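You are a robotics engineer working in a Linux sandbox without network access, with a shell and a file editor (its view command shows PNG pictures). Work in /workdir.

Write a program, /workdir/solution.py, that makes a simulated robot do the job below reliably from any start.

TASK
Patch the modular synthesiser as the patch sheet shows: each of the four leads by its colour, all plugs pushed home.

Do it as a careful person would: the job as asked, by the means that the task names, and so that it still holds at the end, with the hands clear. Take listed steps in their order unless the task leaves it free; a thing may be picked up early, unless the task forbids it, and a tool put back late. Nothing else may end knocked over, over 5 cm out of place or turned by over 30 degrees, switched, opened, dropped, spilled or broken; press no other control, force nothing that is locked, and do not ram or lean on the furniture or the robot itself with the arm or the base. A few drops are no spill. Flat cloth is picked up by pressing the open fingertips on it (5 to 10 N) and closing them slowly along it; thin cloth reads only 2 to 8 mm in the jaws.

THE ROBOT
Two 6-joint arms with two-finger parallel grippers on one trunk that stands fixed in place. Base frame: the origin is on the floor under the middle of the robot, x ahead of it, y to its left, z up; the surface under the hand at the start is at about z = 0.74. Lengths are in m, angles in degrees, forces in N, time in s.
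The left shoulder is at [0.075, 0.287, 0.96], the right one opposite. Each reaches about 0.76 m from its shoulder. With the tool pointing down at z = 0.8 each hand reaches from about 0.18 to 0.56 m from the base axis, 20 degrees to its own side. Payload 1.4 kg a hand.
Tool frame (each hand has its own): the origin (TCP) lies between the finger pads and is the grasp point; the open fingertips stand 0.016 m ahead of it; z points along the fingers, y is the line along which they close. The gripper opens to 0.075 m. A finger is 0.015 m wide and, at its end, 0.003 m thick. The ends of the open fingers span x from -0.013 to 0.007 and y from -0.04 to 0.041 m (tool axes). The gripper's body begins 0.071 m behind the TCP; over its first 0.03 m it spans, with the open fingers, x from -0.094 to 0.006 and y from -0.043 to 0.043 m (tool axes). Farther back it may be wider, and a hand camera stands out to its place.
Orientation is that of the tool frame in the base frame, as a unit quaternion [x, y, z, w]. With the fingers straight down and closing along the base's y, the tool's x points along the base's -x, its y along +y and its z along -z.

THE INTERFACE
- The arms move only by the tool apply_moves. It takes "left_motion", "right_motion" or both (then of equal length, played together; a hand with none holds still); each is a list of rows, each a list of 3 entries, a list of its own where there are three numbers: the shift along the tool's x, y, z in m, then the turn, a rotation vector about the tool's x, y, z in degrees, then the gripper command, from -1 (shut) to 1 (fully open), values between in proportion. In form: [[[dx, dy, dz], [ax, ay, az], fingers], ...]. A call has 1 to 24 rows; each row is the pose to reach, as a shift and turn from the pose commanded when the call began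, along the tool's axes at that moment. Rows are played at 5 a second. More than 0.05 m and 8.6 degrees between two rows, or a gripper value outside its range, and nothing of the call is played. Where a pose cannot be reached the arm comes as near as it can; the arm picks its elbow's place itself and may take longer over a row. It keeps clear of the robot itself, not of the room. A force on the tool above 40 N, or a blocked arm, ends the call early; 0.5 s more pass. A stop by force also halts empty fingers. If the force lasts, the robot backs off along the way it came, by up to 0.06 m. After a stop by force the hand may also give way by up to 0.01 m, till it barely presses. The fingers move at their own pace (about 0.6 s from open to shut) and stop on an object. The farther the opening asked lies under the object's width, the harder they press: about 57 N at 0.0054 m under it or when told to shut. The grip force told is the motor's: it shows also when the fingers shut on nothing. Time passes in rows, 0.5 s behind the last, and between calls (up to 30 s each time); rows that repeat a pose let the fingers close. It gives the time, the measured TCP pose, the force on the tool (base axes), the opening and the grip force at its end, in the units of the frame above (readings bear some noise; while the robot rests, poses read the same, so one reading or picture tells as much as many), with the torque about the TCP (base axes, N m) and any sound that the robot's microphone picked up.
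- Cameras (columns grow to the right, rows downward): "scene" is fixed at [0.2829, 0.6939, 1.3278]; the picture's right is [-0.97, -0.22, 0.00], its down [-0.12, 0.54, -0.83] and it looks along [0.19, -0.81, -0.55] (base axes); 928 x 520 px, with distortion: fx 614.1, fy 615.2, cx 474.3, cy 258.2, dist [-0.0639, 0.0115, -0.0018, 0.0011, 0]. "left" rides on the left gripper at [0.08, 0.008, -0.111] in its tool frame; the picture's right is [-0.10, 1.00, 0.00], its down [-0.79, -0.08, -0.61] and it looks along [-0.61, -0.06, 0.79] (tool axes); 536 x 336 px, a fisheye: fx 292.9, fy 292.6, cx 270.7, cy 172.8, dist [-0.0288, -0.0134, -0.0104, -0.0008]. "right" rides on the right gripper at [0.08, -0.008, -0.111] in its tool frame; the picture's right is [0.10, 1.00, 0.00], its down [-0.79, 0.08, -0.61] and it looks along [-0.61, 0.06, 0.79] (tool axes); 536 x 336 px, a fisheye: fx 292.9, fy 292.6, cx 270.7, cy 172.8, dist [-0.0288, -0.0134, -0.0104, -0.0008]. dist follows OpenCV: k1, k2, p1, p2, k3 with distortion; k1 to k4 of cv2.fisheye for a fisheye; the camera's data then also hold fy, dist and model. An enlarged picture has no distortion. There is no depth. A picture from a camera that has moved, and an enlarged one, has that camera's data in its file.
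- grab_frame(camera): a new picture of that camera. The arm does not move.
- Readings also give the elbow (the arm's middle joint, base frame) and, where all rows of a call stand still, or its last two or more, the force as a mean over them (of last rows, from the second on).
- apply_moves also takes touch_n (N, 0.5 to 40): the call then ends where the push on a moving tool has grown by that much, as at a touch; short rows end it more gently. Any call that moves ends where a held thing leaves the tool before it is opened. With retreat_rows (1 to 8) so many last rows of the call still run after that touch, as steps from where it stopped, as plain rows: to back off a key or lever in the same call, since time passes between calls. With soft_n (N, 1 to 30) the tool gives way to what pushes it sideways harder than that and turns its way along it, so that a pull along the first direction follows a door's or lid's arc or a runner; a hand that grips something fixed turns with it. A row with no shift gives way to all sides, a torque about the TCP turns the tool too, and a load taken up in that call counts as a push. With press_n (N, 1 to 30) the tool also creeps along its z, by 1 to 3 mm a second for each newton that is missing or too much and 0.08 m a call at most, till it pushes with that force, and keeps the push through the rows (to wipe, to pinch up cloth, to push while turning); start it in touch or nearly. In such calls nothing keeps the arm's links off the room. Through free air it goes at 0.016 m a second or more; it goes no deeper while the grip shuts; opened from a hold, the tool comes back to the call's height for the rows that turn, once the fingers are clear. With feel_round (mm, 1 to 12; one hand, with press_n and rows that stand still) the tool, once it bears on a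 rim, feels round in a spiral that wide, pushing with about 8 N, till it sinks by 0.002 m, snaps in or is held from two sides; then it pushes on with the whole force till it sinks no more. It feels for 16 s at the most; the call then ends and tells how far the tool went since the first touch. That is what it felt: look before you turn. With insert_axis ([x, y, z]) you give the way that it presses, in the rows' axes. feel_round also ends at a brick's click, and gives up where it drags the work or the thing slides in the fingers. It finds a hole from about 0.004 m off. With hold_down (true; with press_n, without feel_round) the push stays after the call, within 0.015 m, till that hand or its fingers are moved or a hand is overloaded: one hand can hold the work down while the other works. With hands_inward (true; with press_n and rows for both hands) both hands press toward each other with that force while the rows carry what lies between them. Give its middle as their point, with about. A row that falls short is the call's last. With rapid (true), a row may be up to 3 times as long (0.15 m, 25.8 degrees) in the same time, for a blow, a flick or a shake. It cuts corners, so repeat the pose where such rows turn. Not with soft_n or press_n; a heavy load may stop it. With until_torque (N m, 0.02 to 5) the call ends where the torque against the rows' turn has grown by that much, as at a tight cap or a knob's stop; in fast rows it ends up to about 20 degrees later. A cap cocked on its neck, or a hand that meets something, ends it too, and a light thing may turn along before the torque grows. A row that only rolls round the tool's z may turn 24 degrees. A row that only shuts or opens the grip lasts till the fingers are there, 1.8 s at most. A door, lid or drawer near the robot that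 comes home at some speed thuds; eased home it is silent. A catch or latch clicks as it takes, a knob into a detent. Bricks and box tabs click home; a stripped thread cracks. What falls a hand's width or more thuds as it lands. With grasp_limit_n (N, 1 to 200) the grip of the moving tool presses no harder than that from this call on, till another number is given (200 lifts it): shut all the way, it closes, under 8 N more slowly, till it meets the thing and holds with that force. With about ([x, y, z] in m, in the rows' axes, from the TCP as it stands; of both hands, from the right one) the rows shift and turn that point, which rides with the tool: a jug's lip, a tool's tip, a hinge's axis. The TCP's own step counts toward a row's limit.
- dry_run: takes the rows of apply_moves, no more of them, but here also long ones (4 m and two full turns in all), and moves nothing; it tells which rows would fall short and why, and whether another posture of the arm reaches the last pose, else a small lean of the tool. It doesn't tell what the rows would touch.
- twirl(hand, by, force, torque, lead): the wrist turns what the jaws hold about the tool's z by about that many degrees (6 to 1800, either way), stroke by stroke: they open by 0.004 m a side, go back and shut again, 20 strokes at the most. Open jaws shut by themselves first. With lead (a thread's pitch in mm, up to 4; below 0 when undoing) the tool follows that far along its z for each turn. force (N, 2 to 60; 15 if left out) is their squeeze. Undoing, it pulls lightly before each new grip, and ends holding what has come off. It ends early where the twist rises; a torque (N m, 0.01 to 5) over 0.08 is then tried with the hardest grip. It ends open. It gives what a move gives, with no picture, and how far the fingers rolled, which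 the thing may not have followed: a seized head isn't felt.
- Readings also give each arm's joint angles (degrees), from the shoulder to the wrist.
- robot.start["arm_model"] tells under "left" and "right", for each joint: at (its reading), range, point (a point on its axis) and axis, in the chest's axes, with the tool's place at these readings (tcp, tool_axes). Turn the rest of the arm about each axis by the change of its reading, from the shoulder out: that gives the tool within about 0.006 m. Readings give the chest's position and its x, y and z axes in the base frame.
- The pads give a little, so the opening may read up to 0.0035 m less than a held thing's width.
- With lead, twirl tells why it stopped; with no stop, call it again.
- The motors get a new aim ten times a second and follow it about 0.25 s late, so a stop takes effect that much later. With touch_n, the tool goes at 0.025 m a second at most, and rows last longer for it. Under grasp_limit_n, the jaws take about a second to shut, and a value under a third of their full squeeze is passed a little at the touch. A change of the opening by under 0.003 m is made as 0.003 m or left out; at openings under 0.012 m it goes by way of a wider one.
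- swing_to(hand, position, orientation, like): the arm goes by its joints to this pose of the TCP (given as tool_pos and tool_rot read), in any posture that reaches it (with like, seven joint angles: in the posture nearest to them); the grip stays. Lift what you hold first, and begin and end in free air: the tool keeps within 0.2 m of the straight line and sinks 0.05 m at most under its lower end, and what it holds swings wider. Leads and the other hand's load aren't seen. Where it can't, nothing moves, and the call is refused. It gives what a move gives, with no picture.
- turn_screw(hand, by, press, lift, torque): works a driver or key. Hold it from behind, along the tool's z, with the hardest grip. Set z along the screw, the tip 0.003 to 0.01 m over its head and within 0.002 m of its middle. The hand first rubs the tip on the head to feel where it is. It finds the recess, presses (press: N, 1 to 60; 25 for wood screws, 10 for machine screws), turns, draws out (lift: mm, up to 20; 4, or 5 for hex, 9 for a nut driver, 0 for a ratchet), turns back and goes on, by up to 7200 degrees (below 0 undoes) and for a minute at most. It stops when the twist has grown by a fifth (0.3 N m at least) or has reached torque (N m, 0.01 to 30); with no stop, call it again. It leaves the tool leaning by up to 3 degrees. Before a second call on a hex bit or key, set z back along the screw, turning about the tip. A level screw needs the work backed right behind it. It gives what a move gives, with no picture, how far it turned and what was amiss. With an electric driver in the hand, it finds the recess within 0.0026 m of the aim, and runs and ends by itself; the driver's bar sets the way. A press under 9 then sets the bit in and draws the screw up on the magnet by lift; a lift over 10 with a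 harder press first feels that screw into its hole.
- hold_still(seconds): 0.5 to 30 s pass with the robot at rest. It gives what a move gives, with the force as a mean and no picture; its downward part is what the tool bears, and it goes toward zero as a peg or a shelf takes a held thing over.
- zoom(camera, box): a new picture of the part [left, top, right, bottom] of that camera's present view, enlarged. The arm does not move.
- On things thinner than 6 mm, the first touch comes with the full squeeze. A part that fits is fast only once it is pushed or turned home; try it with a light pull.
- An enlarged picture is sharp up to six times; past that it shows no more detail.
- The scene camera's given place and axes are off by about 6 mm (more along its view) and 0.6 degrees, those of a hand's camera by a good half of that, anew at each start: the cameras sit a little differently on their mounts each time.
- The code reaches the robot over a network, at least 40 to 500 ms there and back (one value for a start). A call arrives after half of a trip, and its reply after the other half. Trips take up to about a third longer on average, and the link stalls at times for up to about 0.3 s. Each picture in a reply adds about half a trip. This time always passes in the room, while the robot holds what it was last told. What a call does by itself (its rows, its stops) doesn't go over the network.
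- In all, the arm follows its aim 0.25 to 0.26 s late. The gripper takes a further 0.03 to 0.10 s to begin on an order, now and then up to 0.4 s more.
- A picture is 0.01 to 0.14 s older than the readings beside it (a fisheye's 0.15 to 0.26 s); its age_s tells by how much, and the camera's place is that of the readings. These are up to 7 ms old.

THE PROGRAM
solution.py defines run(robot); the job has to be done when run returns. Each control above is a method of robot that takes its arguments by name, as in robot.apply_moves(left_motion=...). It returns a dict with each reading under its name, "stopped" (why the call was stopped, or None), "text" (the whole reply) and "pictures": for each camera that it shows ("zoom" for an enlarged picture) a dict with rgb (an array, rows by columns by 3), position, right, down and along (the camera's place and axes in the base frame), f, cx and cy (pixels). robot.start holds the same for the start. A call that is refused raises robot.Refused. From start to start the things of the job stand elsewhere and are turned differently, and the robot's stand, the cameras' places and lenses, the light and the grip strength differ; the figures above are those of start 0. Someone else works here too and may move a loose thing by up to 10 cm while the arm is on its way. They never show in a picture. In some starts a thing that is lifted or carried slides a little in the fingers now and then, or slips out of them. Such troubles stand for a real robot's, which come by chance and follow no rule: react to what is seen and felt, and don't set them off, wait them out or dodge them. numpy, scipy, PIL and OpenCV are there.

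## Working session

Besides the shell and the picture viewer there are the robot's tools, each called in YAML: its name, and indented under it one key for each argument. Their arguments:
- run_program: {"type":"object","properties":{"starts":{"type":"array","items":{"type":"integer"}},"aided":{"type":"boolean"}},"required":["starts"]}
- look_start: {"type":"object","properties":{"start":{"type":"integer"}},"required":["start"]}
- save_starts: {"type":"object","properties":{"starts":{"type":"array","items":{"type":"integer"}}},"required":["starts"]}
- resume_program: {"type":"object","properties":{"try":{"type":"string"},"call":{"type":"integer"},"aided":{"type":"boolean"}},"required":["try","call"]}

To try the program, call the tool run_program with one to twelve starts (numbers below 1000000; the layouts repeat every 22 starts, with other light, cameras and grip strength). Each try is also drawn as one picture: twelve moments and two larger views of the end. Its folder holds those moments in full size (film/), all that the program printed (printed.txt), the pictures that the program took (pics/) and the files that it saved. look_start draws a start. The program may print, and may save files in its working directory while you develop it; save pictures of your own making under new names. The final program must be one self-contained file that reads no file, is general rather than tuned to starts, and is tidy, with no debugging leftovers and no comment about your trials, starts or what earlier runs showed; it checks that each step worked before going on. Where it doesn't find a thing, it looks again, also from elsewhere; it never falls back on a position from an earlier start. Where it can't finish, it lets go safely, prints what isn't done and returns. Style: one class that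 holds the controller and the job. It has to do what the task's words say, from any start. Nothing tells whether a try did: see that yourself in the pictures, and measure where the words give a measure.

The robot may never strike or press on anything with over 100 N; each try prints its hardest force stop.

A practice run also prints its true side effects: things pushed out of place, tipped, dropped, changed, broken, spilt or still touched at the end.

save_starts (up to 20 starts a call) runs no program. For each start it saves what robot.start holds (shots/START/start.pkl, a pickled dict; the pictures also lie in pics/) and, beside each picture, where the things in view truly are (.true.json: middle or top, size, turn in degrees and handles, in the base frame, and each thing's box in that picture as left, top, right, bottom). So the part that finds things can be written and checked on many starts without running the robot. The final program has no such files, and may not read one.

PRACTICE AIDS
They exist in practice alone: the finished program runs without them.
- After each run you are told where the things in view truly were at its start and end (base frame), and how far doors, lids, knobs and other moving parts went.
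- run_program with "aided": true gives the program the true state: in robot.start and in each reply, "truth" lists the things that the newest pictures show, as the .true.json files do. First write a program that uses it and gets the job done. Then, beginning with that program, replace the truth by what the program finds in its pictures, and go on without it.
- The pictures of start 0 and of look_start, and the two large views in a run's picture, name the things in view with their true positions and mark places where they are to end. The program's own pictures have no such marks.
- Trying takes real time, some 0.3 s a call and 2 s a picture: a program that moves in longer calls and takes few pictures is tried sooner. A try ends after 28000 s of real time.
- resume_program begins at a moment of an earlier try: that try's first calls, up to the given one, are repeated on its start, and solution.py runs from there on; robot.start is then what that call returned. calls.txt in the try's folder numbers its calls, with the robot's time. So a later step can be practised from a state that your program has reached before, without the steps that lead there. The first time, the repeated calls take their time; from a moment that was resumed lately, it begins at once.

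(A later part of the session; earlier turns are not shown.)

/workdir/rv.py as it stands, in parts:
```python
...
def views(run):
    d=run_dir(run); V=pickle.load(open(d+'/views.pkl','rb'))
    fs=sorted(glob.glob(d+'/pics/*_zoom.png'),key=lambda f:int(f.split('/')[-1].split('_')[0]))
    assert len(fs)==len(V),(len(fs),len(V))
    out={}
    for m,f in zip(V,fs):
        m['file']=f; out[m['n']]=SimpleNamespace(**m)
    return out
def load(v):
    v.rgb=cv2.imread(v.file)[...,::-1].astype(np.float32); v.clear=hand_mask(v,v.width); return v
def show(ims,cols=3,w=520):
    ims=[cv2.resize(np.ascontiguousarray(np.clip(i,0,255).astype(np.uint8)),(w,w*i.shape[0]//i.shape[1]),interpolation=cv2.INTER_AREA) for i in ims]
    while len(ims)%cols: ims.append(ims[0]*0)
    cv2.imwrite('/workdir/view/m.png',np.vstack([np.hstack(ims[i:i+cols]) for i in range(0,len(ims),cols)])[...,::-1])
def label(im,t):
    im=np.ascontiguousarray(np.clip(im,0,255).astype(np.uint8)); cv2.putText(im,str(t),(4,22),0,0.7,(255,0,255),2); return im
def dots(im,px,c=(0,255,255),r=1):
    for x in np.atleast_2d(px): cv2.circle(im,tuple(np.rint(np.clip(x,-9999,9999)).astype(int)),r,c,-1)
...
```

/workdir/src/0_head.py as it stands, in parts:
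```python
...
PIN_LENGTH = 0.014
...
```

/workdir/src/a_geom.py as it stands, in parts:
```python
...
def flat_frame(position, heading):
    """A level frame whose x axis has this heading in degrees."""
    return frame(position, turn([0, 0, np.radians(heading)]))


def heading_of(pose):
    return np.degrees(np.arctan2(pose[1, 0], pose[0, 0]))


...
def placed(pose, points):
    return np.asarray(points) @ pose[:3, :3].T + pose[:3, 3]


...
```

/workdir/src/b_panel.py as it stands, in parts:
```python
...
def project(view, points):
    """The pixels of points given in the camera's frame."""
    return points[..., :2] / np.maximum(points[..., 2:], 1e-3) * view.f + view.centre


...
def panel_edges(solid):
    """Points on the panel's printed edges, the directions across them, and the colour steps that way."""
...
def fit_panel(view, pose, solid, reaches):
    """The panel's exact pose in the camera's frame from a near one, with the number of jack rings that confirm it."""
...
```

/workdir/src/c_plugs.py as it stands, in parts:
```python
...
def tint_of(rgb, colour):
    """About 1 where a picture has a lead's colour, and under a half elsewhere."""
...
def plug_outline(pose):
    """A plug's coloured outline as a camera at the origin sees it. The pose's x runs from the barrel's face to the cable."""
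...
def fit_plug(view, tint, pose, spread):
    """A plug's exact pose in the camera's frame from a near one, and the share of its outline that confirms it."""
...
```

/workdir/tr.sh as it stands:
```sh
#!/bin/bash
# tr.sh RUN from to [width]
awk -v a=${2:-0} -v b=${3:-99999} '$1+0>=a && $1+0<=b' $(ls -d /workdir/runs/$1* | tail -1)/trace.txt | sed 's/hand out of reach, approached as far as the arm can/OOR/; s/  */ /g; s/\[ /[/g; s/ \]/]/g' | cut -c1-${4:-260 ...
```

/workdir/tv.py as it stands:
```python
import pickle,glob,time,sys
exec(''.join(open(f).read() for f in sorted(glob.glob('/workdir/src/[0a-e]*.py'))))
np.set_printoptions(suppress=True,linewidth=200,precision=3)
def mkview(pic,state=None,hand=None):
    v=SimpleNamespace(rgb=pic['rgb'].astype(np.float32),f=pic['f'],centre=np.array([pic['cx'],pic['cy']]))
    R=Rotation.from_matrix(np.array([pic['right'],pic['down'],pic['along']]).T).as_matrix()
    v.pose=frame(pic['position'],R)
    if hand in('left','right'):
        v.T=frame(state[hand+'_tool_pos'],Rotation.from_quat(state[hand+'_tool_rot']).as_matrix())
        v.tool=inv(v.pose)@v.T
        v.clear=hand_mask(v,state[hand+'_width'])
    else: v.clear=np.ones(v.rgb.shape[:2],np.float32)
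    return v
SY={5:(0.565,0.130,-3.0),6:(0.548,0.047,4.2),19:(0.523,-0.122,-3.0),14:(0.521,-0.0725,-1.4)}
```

```bash
cd /workdir; sed -n 331,800p src/e_job.py
```

```text
        path = [raised(here, 0.035), raised(tool, 0.035), raised(tool, 0.01), raised(tool, -0.003)]
        if here[0, 3] > tool[0, 3] + 0.07:
            path.insert(1, tool_pose([tool[0, 3] + 0.04, here[1, 3], tool[2, 3] + 0.035], yaw, tool_angles(tool)[1]))
        if OTHER[hand] in self.held:
            self.make_way(OTHER[hand], path + [here, pinch_pose(spot, heading_of(spot), PICK_PITCHES[1], GRIP_PLACE)])
        self.park(OTHER[hand], spot[1, 3])
        self.move({hand: path}, 0.025)
        tool = self.pose(hand)
        plug = tool @ self.held.pop(hand)
        return flat_frame([*plug[:2, 3], min(ground_of(plug), fingertip_height(tool)) + BARREL_RADIUS], heading_of(plug))

    def regrip(self, hand, colour, plug):
        """Tilt the hand about a plug that it has set down. The fingers stay close, as the cable would swing it round."""
        grasp = self.plugging_grasp(hand, plug)
        if grasp is not None:
            self.grip(hand, CAGE_WIDTH)
            self.move({hand: [raised(grasp, 0.002)]})
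            view = self.look(hand, PLUG_BOX)
            pose, share = fit_plug(view, tint_of(view.rgb, colour), inv(view.pose) @ plug, [0.006, 0.002, 0.003, 1e-4, 0.15, 0.1])
            if share > 0.5:
                plug = view.pose @ pose
                self.adjust(hand, raised(pinch_pose(plug, *tool_angles(grasp)[:2], GRIP_PLACE), -0.003))
                return self.shut_on(hand, colour, plug)
        self.leave_plug(hand)
        return False

    def take_plug(self, hand, colour, sight=None):
        """Get the lead's end on this hand's side into the hand, held for plugging."""
        for _ in range(8):
            plugs, clutter = sight or self.survey(colour, len(self.free_hands()))
            sight = None
            plug = max(plugs, key=lambda other: SIDES[hand] * other[1, 3])
            carrier = hand if self.held or SIDES[hand] * plug[1, 3] > -0.17 else OTHER[hand]
            self.park(OTHER[carrier], plug[1, 3])
            if carrier == hand and clutter_about(clutter, plug) < 3 and self.plugging_grasp(hand, plug) is not None:
                if self.pick(hand, colour, plug, self.plugging_grasp):
                    return
            elif self.pick(carrier, colour, plug, self.carrying_grasp):
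                forwards = self.held[carrier][0, 0] < 0
                plug = self.set_down(carrier, self.free_spot(hand, clutter))
                if carrier != hand or not forwards:
                    self.leave_plug(carrier)
                    sight = [plug], clutter
                elif self.regrip(hand, colour, plug):
                    return
        raise RuntimeError(f"the {hand} hand got no hold of a {colour} plug")

    def make_way(self, hand, poses):
        """Hold a plug out of the way of the other hand's poses, but within the lead's reach of them."""
        inner = max(SIDES[hand] * pose[1, 3] for pose in poses)
        for apart in np.arange(0.15, 0.23, 0.02):
            goal = self.waiting(hand, inner + apart)
            if self.allows({hand: [shifted(goal, [0, -SIDES[hand] * 0.015, 0])] * len(poses), OTHER[hand]: poses}):
                break
        if not -0.04 < SIDES[hand] * (goal[1, 3] - self.pose(hand)[1, 3]) < 0.005:
            self.carry_low(hand, goal)

    def carry_low(self, hand, goal):
        here = self.pose(hand)
        self.move({hand: [raised(here, goal[2, 3] + 0.02 - here[2, 3]), raised(goal, 0.02), goal]}, 0.025)

    def waiting(self, hand, y):
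        """A pose that holds the plug about level, just over the table, so that its cable does not lift the other plug."""
        level = -np.degrees(np.arctan2(-self.held[hand][2, 0], -self.held[hand][0, 0]))
        for easing, x in grid([0, 5, 10, 20], [0.28, 0.26, 0.3]):
            pose = self.station(hand, x, y, TABLE_Z + 0.03, 10, level + easing)
            if self.reaches(hand, pose):
                break
        return pose

    def take_lead(self, colour):
        """Get one end of a lead into each hand. The hand farther from it goes first and draws it toward the middle."""
        sight = self.survey(colour, 2)
        first = "right" if sum(plug[1, 3] for plug in sight[0]) > 0 else "left"
        self.take_plug(first, colour, sight)
        self.carry_low(first, self.waiting(first, 0.11))
        self.take_plug(OTHER[first], colour)

    # ------------------------------------------------------------ plugging in

    def upright(self, hand, place, height):
        """The tool pose that stands the held plug over a place on the panel, with its tip at this height."""
        way = placed(self.panel, place) - self.arms[hand].points[0]
        yaw = np.degrees(np.arctan2(way[1], way[0])) - heading_of(self.panel)
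        yaw = -SIDES[hand] * np.clip(-SIDES[hand] * yaw, 0, 25)
        plug = self.panel @ flat_frame(place + [0, 0, height + PIN_LENGTH], yaw) @ frame(0, turn([0, -np.pi / 2, 0]))
        return plug @ inv(self.held[hand])

    def tip(self, hand):
        """Where the held plug's tip is in the panel's frame."""
        return placed(inv(self.panel) @ self.pose(hand) @ self.held[hand], [-PIN_LENGTH, 0, 0])

    def sight_panel(self, hand):
        view = self.look(hand, PANEL_BOX)
        pose = self.track_panel(view)
        if pose is not None:
            self.panel = view.pose @ pose
        return pose is not None

    def bring_lead(self, first, jack):
        """Carry the lead up to the synthesiser, with the first plug before its jack and the other beside it."""
        goals = {first: self.upright(first, jack - [0.04, 0, 0], 0.03),
                 OTHER[first]: self.upright(OTHER[first], np.array([-0.09, jack[1] - SIDES[first] * 0.14, 0]), 0.035)}
        middle = np.mean([pose[1, 3] for hand in SIDES for pose in (self.pose(hand), goals[hand])])
        self.move({hand: [raised(self.pose(hand), 0.83 - self.pose(hand)[2, 3]),
                          tool_pose([0.37, middle + side * 0.08, 0.88], 0, 10), goals[hand]] for hand, side in SIDES.items()}, 0.025)

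    def enter(self, hand, colour, jack):
        """Steer the held plug's pin into a jack."""
        if not self.sight_panel(hand):
            raise RuntimeError("the panel is not where it was")
        for _ in range(4):
            self.move({hand: [self.upright(hand, jack, 0.014)]}, 0.015)
            self.inspect(hand, colour, [0.003, 0.0003, 0.0003, 1e-4, 0.006, 0.006])
            self.sight_panel(hand)
            for _ in range(4):
                self.adjust(hand, self.upright(hand, jack, 0.004))
                self.sight_panel(hand)
                if norm((self.tip(hand) - jack)[:2]) < 0.0008:
                    break
            self.adjust(hand, self.upright(hand, jack, -0.009))
            if self.tip(hand)[2] < -0.005:
                return
        raise RuntimeError(f"a {colour} plug does not find its jack")

    def push_home(self, hand):
        """Push the entered plug down its axis, harder and harder till it snaps in, then ease off."""
        seated = raised(self.pose(hand), -self.tip(hand)[2] - PIN_LENGTH)
        way = np.r_[0.2 * unit(seated[:2, 2]), -1]
        forces = [0]
        while forces[-1] < 34 and "snap" not in self.reading["text"] and not self.reading["stopped"]:
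            more = [4, 8, 12] if len(forces) == 1 else [forces[-1] + 2.25, forces[-1] + 4.5]
            self.play({hand: [self.as_command(hand, seated, force * way) for force in more]}, pace=0.02)
            forces += more
        if not self.reading["stopped"]:
            self.play({hand: [self.as_command(hand, seated, force * way) for force in forces[-3::-2] + [0]]}, pace=0.025)
        self.play({hand: [self.read_pose(hand)]})

    def let_go(self, hand):
        """Open the fingers a little and draw them back off a plug that stands in the panel."""
        del self.held[hand]
        self.grip(hand, 0.018)
        self.move({hand: [self.pose(hand) @ frame([0, 0, -0.05])]}, 0.015)

    def gap_under(self, hand, colour, jack):
        """How far the plug in a jack stands off the panel; None if none is seen there."""
        self.grip(hand, 0.05)
        self.sight_panel(hand)
        view = self.look(hand, [200, 20, 340, 160])
        guess = inv(view.pose) @ self.panel @ frame(jack + [0, 0, 0.002], turn([0, -np.pi / 2, 0]))
        pose, share = fit_plug(view, tint_of(view.rgb, colour), guess, [0.005, 0.0005, 0.0003, 1e-4, 0.01, 0.03])
        return (inv(self.panel) @ view.pose @ pose)[2, 3] if share > 0.5 else None

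    def plug_in(self, colour):
        """Plug in both ends of the held lead, the one for the back row first."""
        jacks = self.patch[colour]
        first = max(SIDES, key=lambda hand: jacks[hand][0])
        self.bring_lead(first, jacks[first])
        for hand in (first, OTHER[first]):
            if hand != first:
                self.move({hand: [self.upright(hand, jacks[hand] - [0.04, 0, 0], 0.03)]}, 0.025)
            self.enter(hand, colour, jacks[hand])
            self.push_home(hand)
            self.let_go(hand)
            self.gap_under(hand, colour, jacks[hand])
            self.move({hand: [shifted(self.pose(hand), [-0.05, SIDES[hand] * 0.04, 0.04])]})
            self.park(hand, placed(self.panel, jacks[OTHER[hand]])[1])
        self.panel = levelled(self.panel)

    def run(self):
        self.calibrate_cameras()
        self.calibrate_arms()
        self.read_patch()
        for colour in COLOURS:
            self.take_lead(colour)
            self.plug_in(colour)


def run(robot):
    Patcher(robot).run()
```

```bash
cd /workdir; ls runs | tail -8; ./tr.sh 013_start3 60 125
```

```text
010_start3
010_start5
011_start3
012_start3
012_start5
013_start3
013_start5
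013_start9
 60 mv t63 r3.6 2 l [314.5 89. 770.7] [16.4 -40.8 -1.4] F[-0.9 -0.4 1.9] w30.2 
 61 mv t64 r3.1 3 l [314.7 89.1 820.4] [16.5 -41.1 -1.2] F[-1.3 -0.3 -0.1] w30.2 
 61 < regrip False
 61 > survey red 1
 62 mv t66 r4.2 7 l [329.3 127.8 998.2] [1.6 -2.9 -1.3] F[0.3 -0.3 -0.4] w30.2 
 63 < survey [[<[293.7 91.6 744.7] h-34>],arr]
 64 > pick left red <[293.7 91.6 744.7] h-34> plugging_grasp
 66 mv t70 r5.0 11 l [312. 92.3 801.1] [-33.4 -32.1 -2.7] F[0.1 1. -0.8] w60.2 
 67 plug_near <[293.5 89.4 747.9] h-35> err [-0.3 -5.3 3.] -2 tilt 0.6 true 0
 69 mv t73 r3.0 5 l [309.1 86.9 778.5] [-33.5 -32.5 -2.6] F[-1.2 -0.3 0.3] w30.2 
 70 plug_near <[293.5 88.9 749.3] h-35> err [-0.3 -5.8 4.] -2 tilt -1.6 true 0
 72 mv t75 r2.7 4 l [309.5 87.7 765.7] [-33.8 -32.3 -2.9] F[-0.3 -0.3 2.2] w30.2 
 72 > shut_on left red <[293.5 88.9 749.3] h-35>
 73 mv t76 r2.7 2 l [309.4 88.1 765.6] [-34. -32.3 -2.8] F[1.2 -1.2 2.7] w9.6 
 74 inspect True tip in tool [22.6 0. 25.6] axis 28.4 0.1
 74 < shut_on True
 74 < pick True
 74 > plug_in red
 74 > bring_lead left [-12. 135. 0.]
 75 mv t82 r9.2 21 l [485.7 121.5 853.2] [-24.3 59.4 -0.2] F[1.4 0.2 -0.8] w9.6 r [434.4 -22. 870.5] [20.9 50.8 2.] F[-1.9 -1.5 0.] w9.6 
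 75 > enter left red [-12. 135. 0.]
 76 sight True <[539.1 -35.4 798.5] h-4> pitch -0.0 tip [-53.7 133.9 31.8] true plug [493. 114. 854.] tilt 0
 77 mv t84 r2.5 4 l [525.8 121.4 834.5] [-22.5 59.1 -0.5] F[-0.5 0.7 0.2] w9.6 
 78 inspect True tip in tool [22.5 -0. 25.6] axis 28.4 0.1
 79 sight True <[540. -35.5 798.9] h-4> pitch 0.3 tip [-14.3 135.6 13.] true plug [532. 113. 836.] tilt 0
 80 mv t86 r2.2 3 l [528.7 120.7 826.7] [-22.4 59.8 -0.5] F[0.2 0.3 0.1] w9.6 
 81 sight True <[540. -36.2 798.8] h-4> pitch -0.3 tip [-10.8 135.6 5.6] true plug [536. 113. 828.] tilt 1
 82 mv t87 r1.7 2 l [528.3 120.1 826.2] [-23. 59.7 0.1] F[0.2 0.6 0.8] w9.6 
 83 sight True <[540.2 -37.3 798.7] h-4> pitch -0.3 tip [-11.3 136.2 5.1] true plug [536. 114. 827.] tilt 1
 84 mv t89 r1.6 2 l [527.2 119.4 823.5] [-22.5 59.3 -0.6] F[-0.2 -0.3 0.6] w9.6 
 85 sight True <[539.4 -37.8 798.9] h-4> pitch 0.3 tip [-12.1 136. 2.1] true plug [535. 113. 825.] tilt 0
 86 mv t90 r1.5 2 l [526.9 119.6 823.1] [-22.5 59.3 -0.6] F[0.3 0. 0.1] w9.6 
 87 sight True <[539.4 -37.6 798.9] h-4> pitch 0.3 tip [-12.4 135.9 1.7] true plug [534. 113. 824.] tilt 0
 88 mv t92 r2.1 3 l [530.1 116.6 820.4] [-22.9 60.5 -0.2] F[-1.3 0.7 1.2] w9.6 
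 89 mv t93 r1.9 3 l [526.3 119.6 834.4] [-22.8 59.5 -0.1] F[-0.1 0.6 -1.] w9.6 
 90 inspect True tip in tool [22.5 -0. 25.6] axis 28.4 0.2
 91 sight True <[539.4 -36.1 798.9] h-4> pitch -0.0 tip [-13.1 134.5 13.] true plug [533. 112. 835.] tilt 0
 92 mv t96 r2.1 3 l [526.9 119.2 827.2] [-22.7 59.3 -0.2] F[-0.5 -0.3 1.1] w9.6 
 93 sight True <[539.9 -36.5 798.9] h-4> pitch 0.1 tip [-12.9 134.4 5.9] true plug [534. 112. 828.] tilt 0
 94 mv t97 r1.5 2 l [527.2 119.6 825.9] [-22.9 59.3 -0.1] F[-1.4 0.1 0.5] w9.6 
 95 sight True <[540.4 -35.9 798.9] h-4> pitch 0.1 tip [-12.7 134.3 4.6] true plug [534. 112. 827.] tilt 0
 96 mv t98 r1.8 2 l [527.5 119.8 824.3] [-22.7 59.3 -0.2] F[-0.4 -0.5 -0.5] w9.6 
 97 sight True <[540.6 -35.8 799.] h-4> pitch 0.1 tip [-12.5 134.5 2.8] true plug [534. 112. 825.] tilt 0
 98 mv t100 r2.2 3 l [533.8 118.8 820.1] [-23. 61.3 -0.3] F[-0.7 0.2 1.7] w9.6 
 99 mv t102 r2.0 3 l [527.4 121.2 831.9] [-22.3 59. -0.6] F[-0.7 0.5 0.5] w9.6 
100 inspect True tip in tool [22.5 -0. 25.6] axis 28.4 0.2
101 sight True <[539.4 -36.6 799.] h-4> pitch 0.5 tip [-12.2 136.6 10.3] true plug [534. 114. 833.] tilt 1
102 mv t104 r1.8 2 l [529.8 119.5 831.8] [-22.9 60. 0.1] F[0. -0.2 1.3] w9.6 
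103 sight True <[538.5 -37.5 799.] h-4> pitch -0.6 tip [-8.8 135.9 10.6] true plug [537. 113. 833.] tilt 1
104 mv t105 r1.7 2 l [525.9 118.1 824.] [-23.1 59.6 -0.4] F[1.6 0.3 0.8] w9.6 
105 sight True <[539.3 -37.1 799.] h-4> pitch -0.0 tip [-13.3 133.8 2.7] true plug [533. 112. 825.] tilt 0
106 mv t107 r1.4 2 l [525.8 120.4 823.] [-23.6 59.2 0.1] F[1.3 -0.7 -1.5] w9.6 
107 sight True <[539.7 -35.9 799.3] h-4> pitch 0.2 tip [-13.6 135.1 1.3] true plug [532. 112. 824.] tilt 0
108 mv t108 r1.7 2 l [526.3 119.9 823.4] [-22.6 59.2 -0.2] F[-0.5 0.1 0.2] w9.6 
109 sight True <[539.6 -37.2 798.9] h-4> pitch 0.2 tip [-13.2 135.9 2.1] true plug [533. 113. 824.] tilt 0
110 mv t110 r2.2 3 l [529.2 118.4 820.5] [-22.6 60.3 -0.1] F[-1.2 1.5 1.1] w9.6 
111 mv t111 r2.5 3 l [525.3 120.5 833.] [-22.7 59.1 -0.4] F[-1.3 -0.3 0.1] w9.6 
112 inspect True tip in tool [22.5 -0. 25.6] axis 28.4 0.3
113 sight True <[539.6 -36. 799.] h-4> pitch 0.3 tip [-14.4 135.2 11.5] true plug [532. 112. 834.] tilt 0
114 mv t113 r1.8 2 l [527. 119.5 827.3] [-23.2 59.4 -0.1] F[-0.7 0.1 -0.3] w9.6 
115 sight True <[540.3 -36.2 798.9] h-4> pitch 0.1 tip [-12.9 134.5 5.9] true plug [534. 112. 828.] tilt 0
116 mv t115 r1.7 2 l [528.7 118.9 825.3] [-22.5 59.8 -0.4] F[-0.6 -0.4 0.] w9.6 
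117 sight True <[540. -36.5 798.9] h-4> pitch -0.2 tip [-10.8 134.1 4.1] true plug [535. 111. 826.] tilt 1
118 mv t116 r1.6 2 l [527.7 119.9 823.6] [-23. 59.2 0.1] F[-0.3 -0.4 0.4] w9.6 
119 sight True <[540.2 -36. 799.] h-4> pitch 0.2 tip [-12.1 134.8 2.1] true plug [534. 112. 825.] tilt 0
120 mv t118 r2.0 3 l [531. 118. 820.4] [-23.3 60.7 0.3] F[0.2 0.3 1.4] w9.6 
120 ! enter RuntimeError('a red plug does not find its jack')
120 ! plug_in RuntimeError('a red plug does not find its jack')
120 
```

```bash
cd /workdir; python rv.py 013_start9 3 500 39 61 50-70; ./tr.sh 013_start9 26 66 200
```

```text
[39, 61, 51, 55, 61, 65, 66, 70]
 26 plug_near <[330.4 -55.2 747.5] h25> err [-4.6 -2. 2.5] -0 tilt -0.2 true 0
 28 mv t27 r0.9 5 l [345.4 -50. 770.5] [23.7 1.3 -0.] F[0.1 0.1 0.5] w30.0 
 29 plug_near <[329.9 -55.8 748.6] h25> err [-5. -2.6 3.4] -0 tilt -1.3 true 0
 31 mv t29 r0.7 3 l [345.4 -52.8 757.6] [23.3 1.7 0.1] F[-0.4 1.5 1.6] w30.0 
 31 > shut_on left red <[329.9 -55.8 748.6] h25>
 32 mv t30 r1.2 2 l [345.8 -53.1 757.5] [23.4 1.6 0.1] F[0.6 1. 2.] w9.4 
 33 inspect True tip in tool [26.9 -0. 9.9] axis -1.5 0.0
 33 < shut_on True
 33 < pick True
 33 > free_spot left arr
 33 < free_spot <[270. 140. 745.1] h15>
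 33 > set_down left <[270. 140. 745.1] h15>
 34 mv t32 r1.7 4 r [311.5 -236.5 969.4] [-4.1 -3.2 0.8] F[-0.9 -1.3 0.3] w75.0 
 35 mv t36 r6.9 15 l [288.1 142.7 755.4] [13.5 2.6 0.5] F[1.3 0.6 4.5] w9.4 
 35 < set_down <[270.6 139.1 744.7] h15>
 35 > regrip left red <[270.6 139.1 744.7] h15>
 37 mv t37 r1.5 2 l [289.1 141. 755.5] [13.6 2.5 0.] F[0.6 -0.3 1.] w13.4 
 38 mv t39 r3.7 7 l [295.5 144.7 758.9] [12.7 -36.3 -0.7] F[-0.6 0.7 1.2] w13.4 
 39 > leave_plug left
 40 mv t41 r2.3 2 l [294.4 145.6 759.7] [13.1 -37.1 -0.2] F[-0.1 0.7 2.1] w30.4 
 41 mv t42 r1.8 3 l [294.2 145.5 807.2] [13.2 -37.3 -0.] F[0.6 0.1 0.1] w30.4 
 41 < regrip False
 41 > survey red 2
 42 mv t44 r1.1 7 l [333. 122.3 999.1] [-1.1 -1.2 0.9] F[-0.7 0.7 -1.1] w30.4 r [332.9 -117.3 999.1] [-4.1 -2.4 0.8] F[2.1 1. 0.1] w75.0 
 44 < survey [[<[357.1 -20. 744.8] h65>,<[271.8 141.6 744.9] h-2>],arr]
 45 mv t47 r0.9 5 r [312.4 -235.6 967.5] [-4.3 -3.4 0.8] F[3.1 0.7 1.2] w75.0 
 45 > pick left red <[271.8 141.6 744.9] h-2> carrying_grasp
 47 mv t49 r1.4 9 l [290.7 140.5 797.2] [-3.7 1.4 0.6] F[0.2 0.1 0.9] w60.4 
 48 plug_near <[270.7 140. 746.3] h-2> err [-6.3 -1.4 0.9] -0 tilt -2.0 true 0
 50 mv t51 r1.0 5 l [289.5 139.9 769.7] [-3.3 0.7 0.9] F[0.2 1. 0.8] w30.4 
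 51 plug_near <[270.5 139.7 746.9] h-2> err [-6.5 -1.6 1.5] -0 tilt -2.4 true 0
 53 mv t53 r1.1 4 l [289.4 139.4 755.6] [-3.2 1.1 1.1] F[0.4 0.1 4.4] w30.4 
 53 > shut_on left red <[270.5 139.7 746.9] h-2>
 54 mv t55 r1.3 2 l [289.7 140.7 755.5] [-3.2 1.1 1.3] F[0.1 0.3 3.2] w9.4 
 55 inspect True tip in tool [26.9 0. 9.2] axis -2.5 0.0
 55 < shut_on True
 55 < pick True
 55 > free_spot left arr
 55 < free_spot <[270. 140. 745.1] h15>
 55 > set_down left <[270. 140. 745.1] h15>
 56 mv t56 r1.1 2 r [311.9 -235.5 967.2] [-4.2 -3.5 0.8] F[0.9 1.2 0.1] w75.0 
 57 mv t59 r4.5 9 l [287.4 141.4 755.4] [13.4 3.6 0.3] F[0.2 -0.2 3.9] w9.4 
 57 < set_down <[270. 138. 744.6] h15>
 57 > regrip left red <[270. 138. 744.6] h15>
 59 mv t60 r1.4 2 l [288.4 139.1 755.6] [13.7 3.5 -0.4] F[-0.4 -0.4 3.1] w13.4 
 60 mv t62 r3.7 7 l [294.8 142.6 759.] [12.6 -36.6 -0.7] F[-0.4 -0.2 2.7] w13.4 
 61 > leave_plug left
 62 mv t64 r2.7 2 l [294.2 143.1 759.1] [12.8 -36.7 -0.5] F[0.5 0.1 2.8] w30.3 
 63 mv t65 r1.9 3 l [292.9 143. 806.6] [12.7 -36.9 -0.4] F[0.6 0.2 -0.5] w30.4 
 63 < regrip False
 63 > survey red 2
 64 mv t67 r1.2 7 l [334.3 119.8 997.9] [-1.3 -1.3 0.9] F[-1.1 -0.2 0.] w30.4 r [332. -117.3 998.9] [-4.2 -2.3 0.8] F[-0.2 -0.3 -0.3] w75.0 
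 66 < survey [[<[357.1 -18.2 743.9] h65>,<[271.5 139.1 745.3] h-2>],arr]
```

View /workdir/view/m.png

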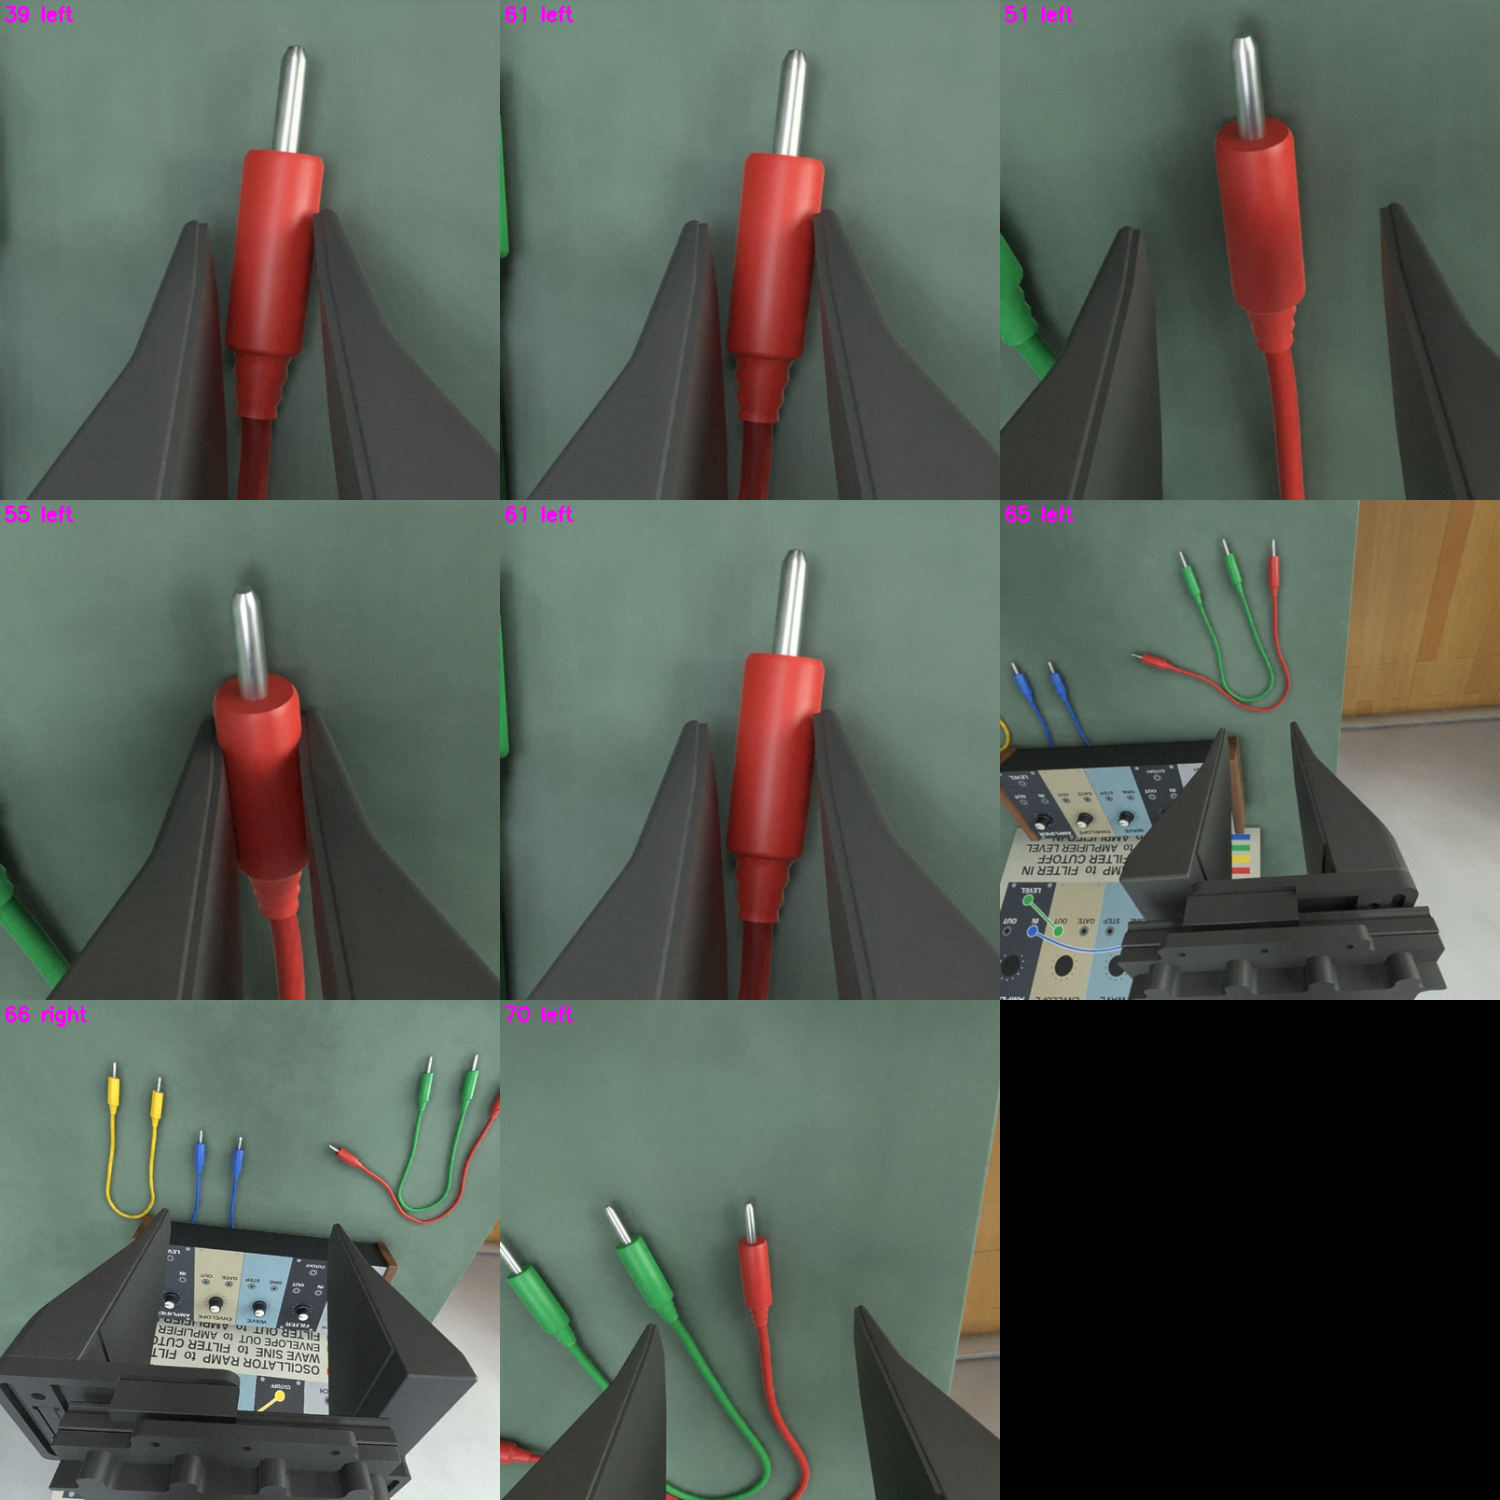

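```bash
cd /workdir; cat tv.py; cat > t19.py <<'E'
exec(open('rv.py').read().split("if __name__")[0])
V=views('013_start9'); ims=[]
for n,plug in ((39,flat_frame([.2706,.1391,.7447],15)),(61,flat_frame([.27,.138,.7446],15))):
    v=load(V[n]); g=inv(v.pose)@plug
    pose,share=fit_plug(v,tint_of(v.rgb,'red'),g,[0.006, 0.002, 0.003, 1e-4, 0.15, 0.1])
    print(share,(v.pose@pose)[:3,3]*1e3,heading_of(v.pose@pose))
    im=label(v.rgb,n); dots(im,project(v,plug_outline(g)[0]),(0,0,255),2); dots(im,project(v,plug_outline(pose)[0]),(0,255,255),2); ims.append(im)
show(ims,2,700)
E
python t19.py
```

```text
import pickle,glob,time,sys
exec(''.join(open(f).read() for f in sorted(glob.glob('/workdir/src/[0a-e]*.py'))))
np.set_printoptions(suppress=True,linewidth=200,precision=3)
def mkview(pic,state=None,hand=None):
    v=SimpleNamespace(rgb=pic['rgb'].astype(np.float32),f=pic['f'],centre=np.array([pic['cx'],pic['cy']]))
    R=Rotation.from_matrix(np.array([pic['right'],pic['down'],pic['along']]).T).as_matrix()
    v.pose=frame(pic['position'],R)
    if hand in('left','right'):
        v.T=frame(state[hand+'_tool_pos'],Rotation.from_quat(state[hand+'_tool_rot']).as_matrix())
        v.tool=inv(v.pose)@v.T
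        v.clear=hand_mask(v,state[hand+'_width'])
    else: v.clear=np.ones(v.rgb.shape[:2],np.float32)
    return v
SY={5:(0.565,0.130,-3.0),6:(0.548,0.047,4.2),19:(0.523,-0.122,-3.0),14:(0.521,-0.0725,-1.4)}
0.3275862068965517 [269.599 138.447 744.022] 11.388051877133018
0.27586206896551724 [269.286 137.377 743.858] 13.87938491695236
```

View /workdir/view/m.png

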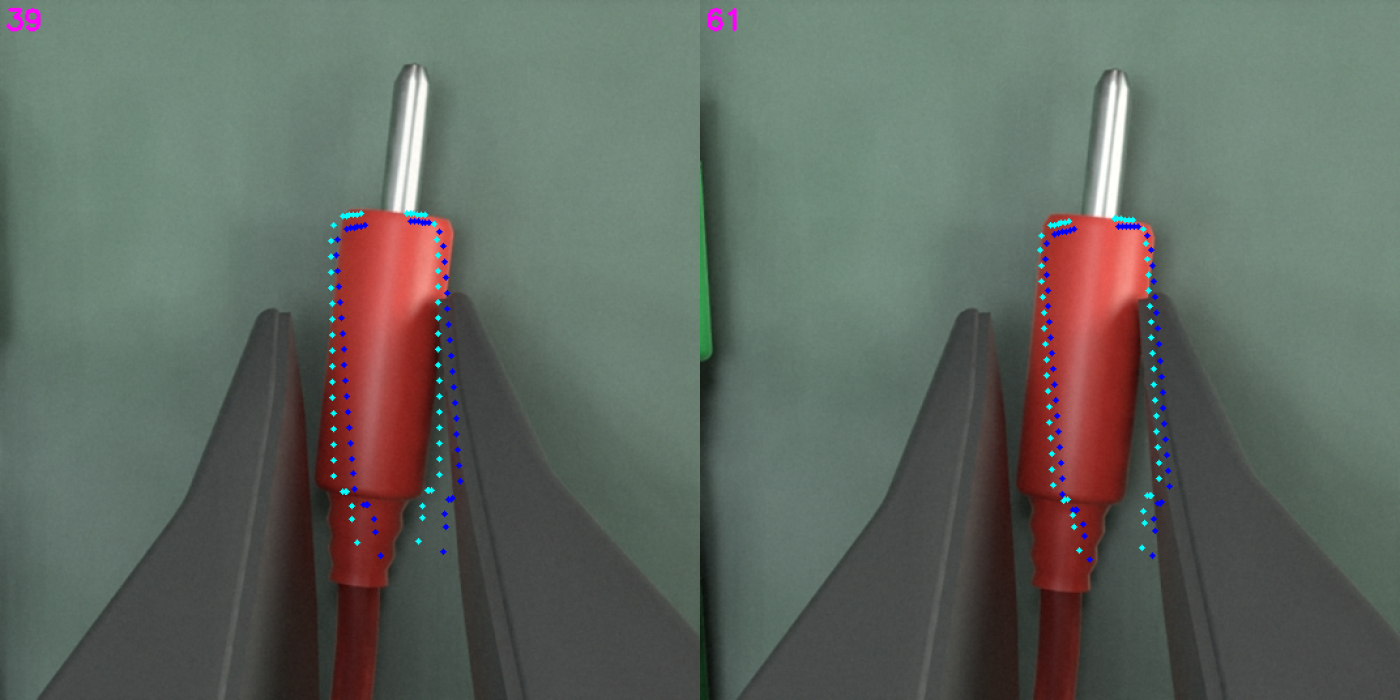

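```bash
cd /workdir; cat > t20.py <<'E'
exec(open('rv.py').read().split("if __name__")[0])
V=views(sys.argv[1]); ims=[]
for n in map(int,sys.argv[2:]):
    v=load(V[n]); H=v.tool@v.held
    pan,rings,c=fit_panel(v,inv(v.pose)@v.panel,True,(12,8,5,3,2))
    tip=placed(H,[-PIN_LENGTH,0,0]); t=placed(inv(pan),tip)
    print(n,rings,c,t*1e3)
    c=project(v,tip); k=4; R=70 if v.f<900 else 110
    im=cv2.resize(cv2.getRectSubPix(v.rgb,(2*R+1,2*R+1),tuple(map(float,c))),None,fx=k,fy=k,interpolation=cv2.INTER_CUBIC)
    im=label(im,n); P=lambda p:(project(v,p)-c+R+0.5)*k-0.5
    dots(im,P(plug_outline(H)[0]),(0,255,255),2); dots(im,P(tip),(255,0,255),3); dots(im,P(placed(pan,panel_edges(True)[0])),(255,255,0),2)
    dots(im,P(placed(pan,t*[1,1,0])),(0,255,0),3)
    ims.append(im)
show(ims,3,500)
E
python t20.py 013_start3 78 79 85 87 107 119; python rv.py 013_start3 2 400 87 >/dev/null; cp view/m.png view/m2.png; python t20.py 013_start3 78 79 85 87 107 119 >/dev/null
```

```text
78 0 0 [-12.46  135.593  13.923]
79 5 148 [-13.174 135.705  13.586]
85 5 142 [-11.103 136.089   2.489]
87 4 138 [-11.523 136.17    2.021]
107 5 144 [-12.942 134.981   1.697]
119 5 142 [-11.195 135.021   2.611]
```

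View /workdir/view/m.png

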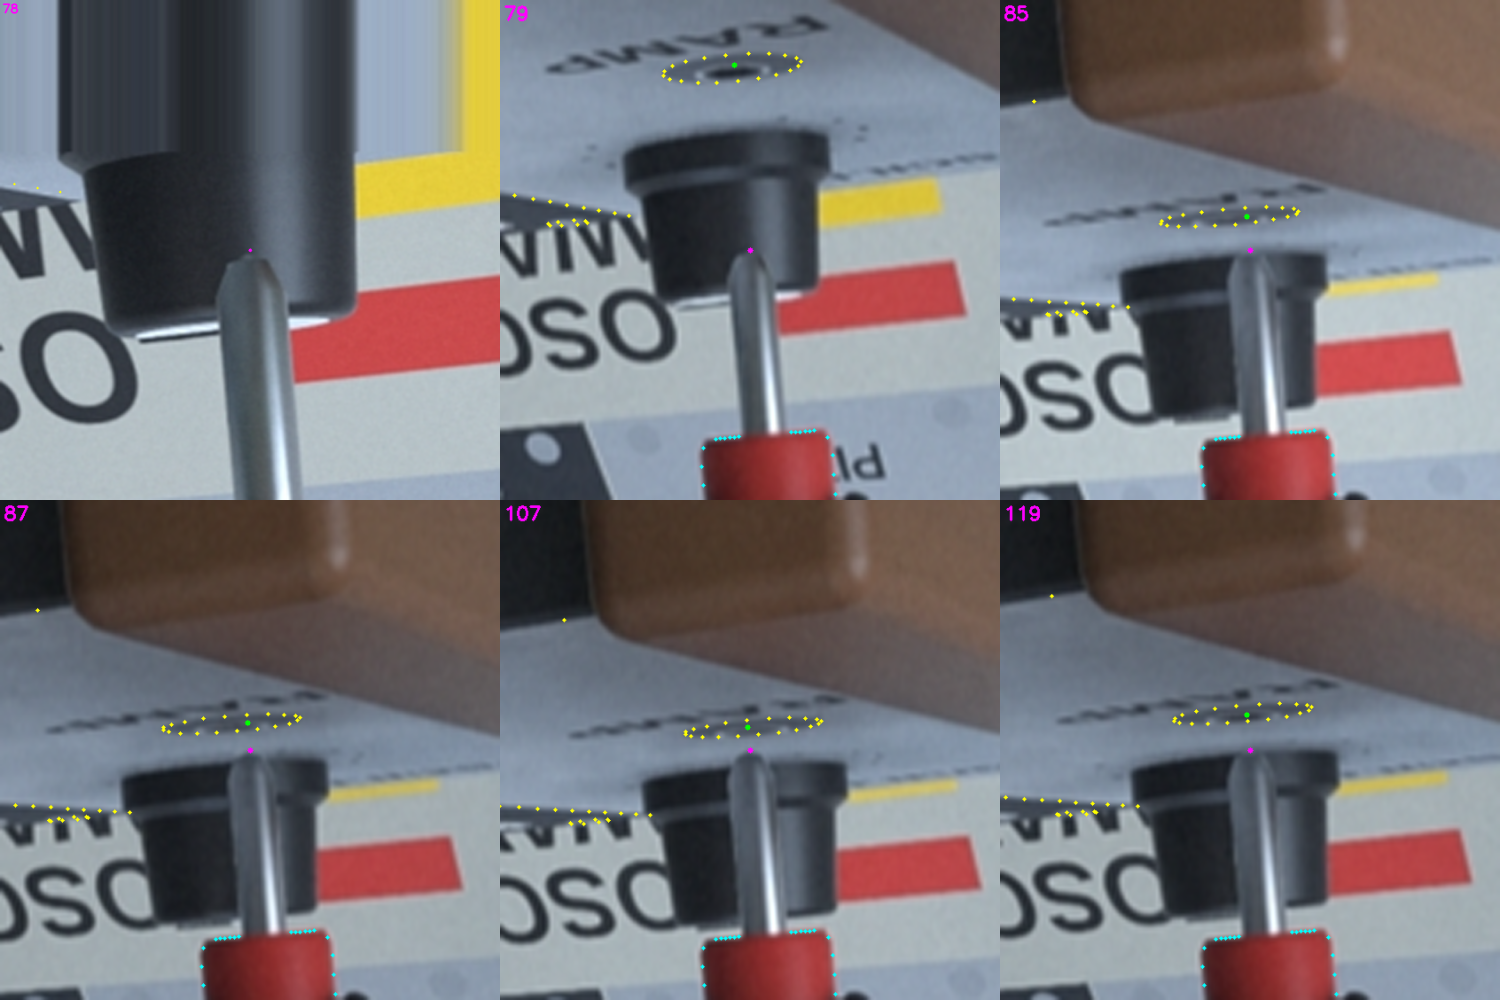

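View /workdir/view/m2.png

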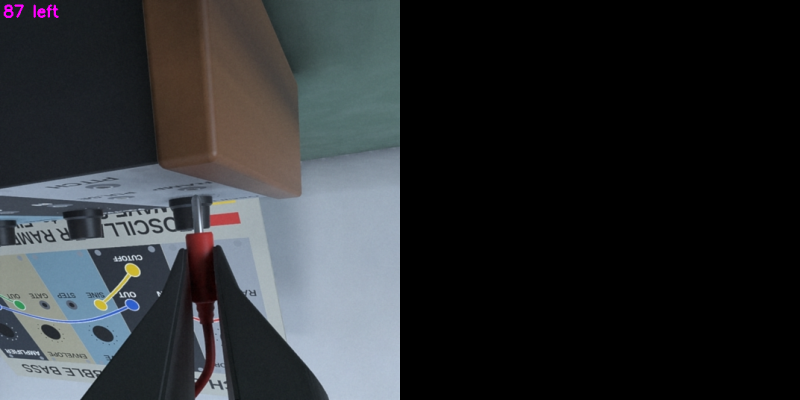

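```bash
cd /workdir; d=runs/013_start3; ls $d; sed -n 84,92p $d/calls.txt | cut -c1-300; ls $d/pics | sed -n 60,66p; cat $d/pics/$(ls $d/pics | grep zoom.json | tail -1); python - <<'E'
import json,glob
for f in glob.glob('/workdir/shots/3/**/*scene*.true.json',recursive=True):
    for t in json.load(open(f))[:3] if isinstance(json.load(open(f)),list) else [json.load(open(f))]: print(str(t)[:900])
E
```

```text
calls.txt
film
film.png
pics
printed.txt
solution.py
trace.txt
views.pkl
84 88.7 s apply_moves
85 89.0 s zoom
86 90.3 s apply_moves
87 90.5 s zoom
88 92.0 s apply_moves
89 93.3 s apply_moves
90 93.6 s zoom
91 93.9 s zoom
92 95.5 s apply_moves
090_zoom.png
092_zoom.json
092_zoom.png
093_zoom.json
093_zoom.png
095_zoom.json
095_zoom.png
{"position": [0.4054, 0.1802, 0.812], "right": [0.4335, 0.8973, 0.0835], "down": [-0.1439, -0.0225, 0.9893], "along": [0.8896, -0.4409, 0.1194], "f": 521.0, "cx": 269.6, "cy": 396.0, "age_s": 0.18}{'time_s': 0.0, 'things': [{'name': 'red synthesiser lead', 'centre': [0.376, 0.058, 0.743], 'corners': [[0.413, 0.021, 0.742], [0.427, 0.057, 0.742], [0.326, 0.109, 0.745], [0.306, 0.07, 0.745]], 'top_z': 0.745, 'box': [417, 334, 503, 367]}, {'name': 'red patch plug', 'centre': [0.305, 0.12, 0.745], 'size': [0.011, 0.011, 0.048], 'yaw': -118.0, 'tilt': 90, 'foot_top_z': [0.74, 0.751], 'box': [480, 364, 512, 379]}, {'name': 'red patch plug', 'centre': [0.284, 0.081, 0.745], 'size': [0.011, 0.011, 0.048], 'yaw': -118.0, 'tilt': 90, 'foot_top_z': [0.74, 0.751], 'box': [502, 353, 534, 367]}, {'name': 'yellow synthesiser lead', 'centre': [0.483, -0.211, 0.743], 'corners': [[0.427, -0.255, 0.745], [0.538, -0.208, 0.742], [0.526, -0.177, 0.742], [0.412, -0.214, 0.745]], 'top_z': 0.745, 'box': [447, 275, 478, 287]}, {'name': 'yellow patch plug',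 'centre': [0.389, -0.222, 0.745], 'size': [0.011,
```

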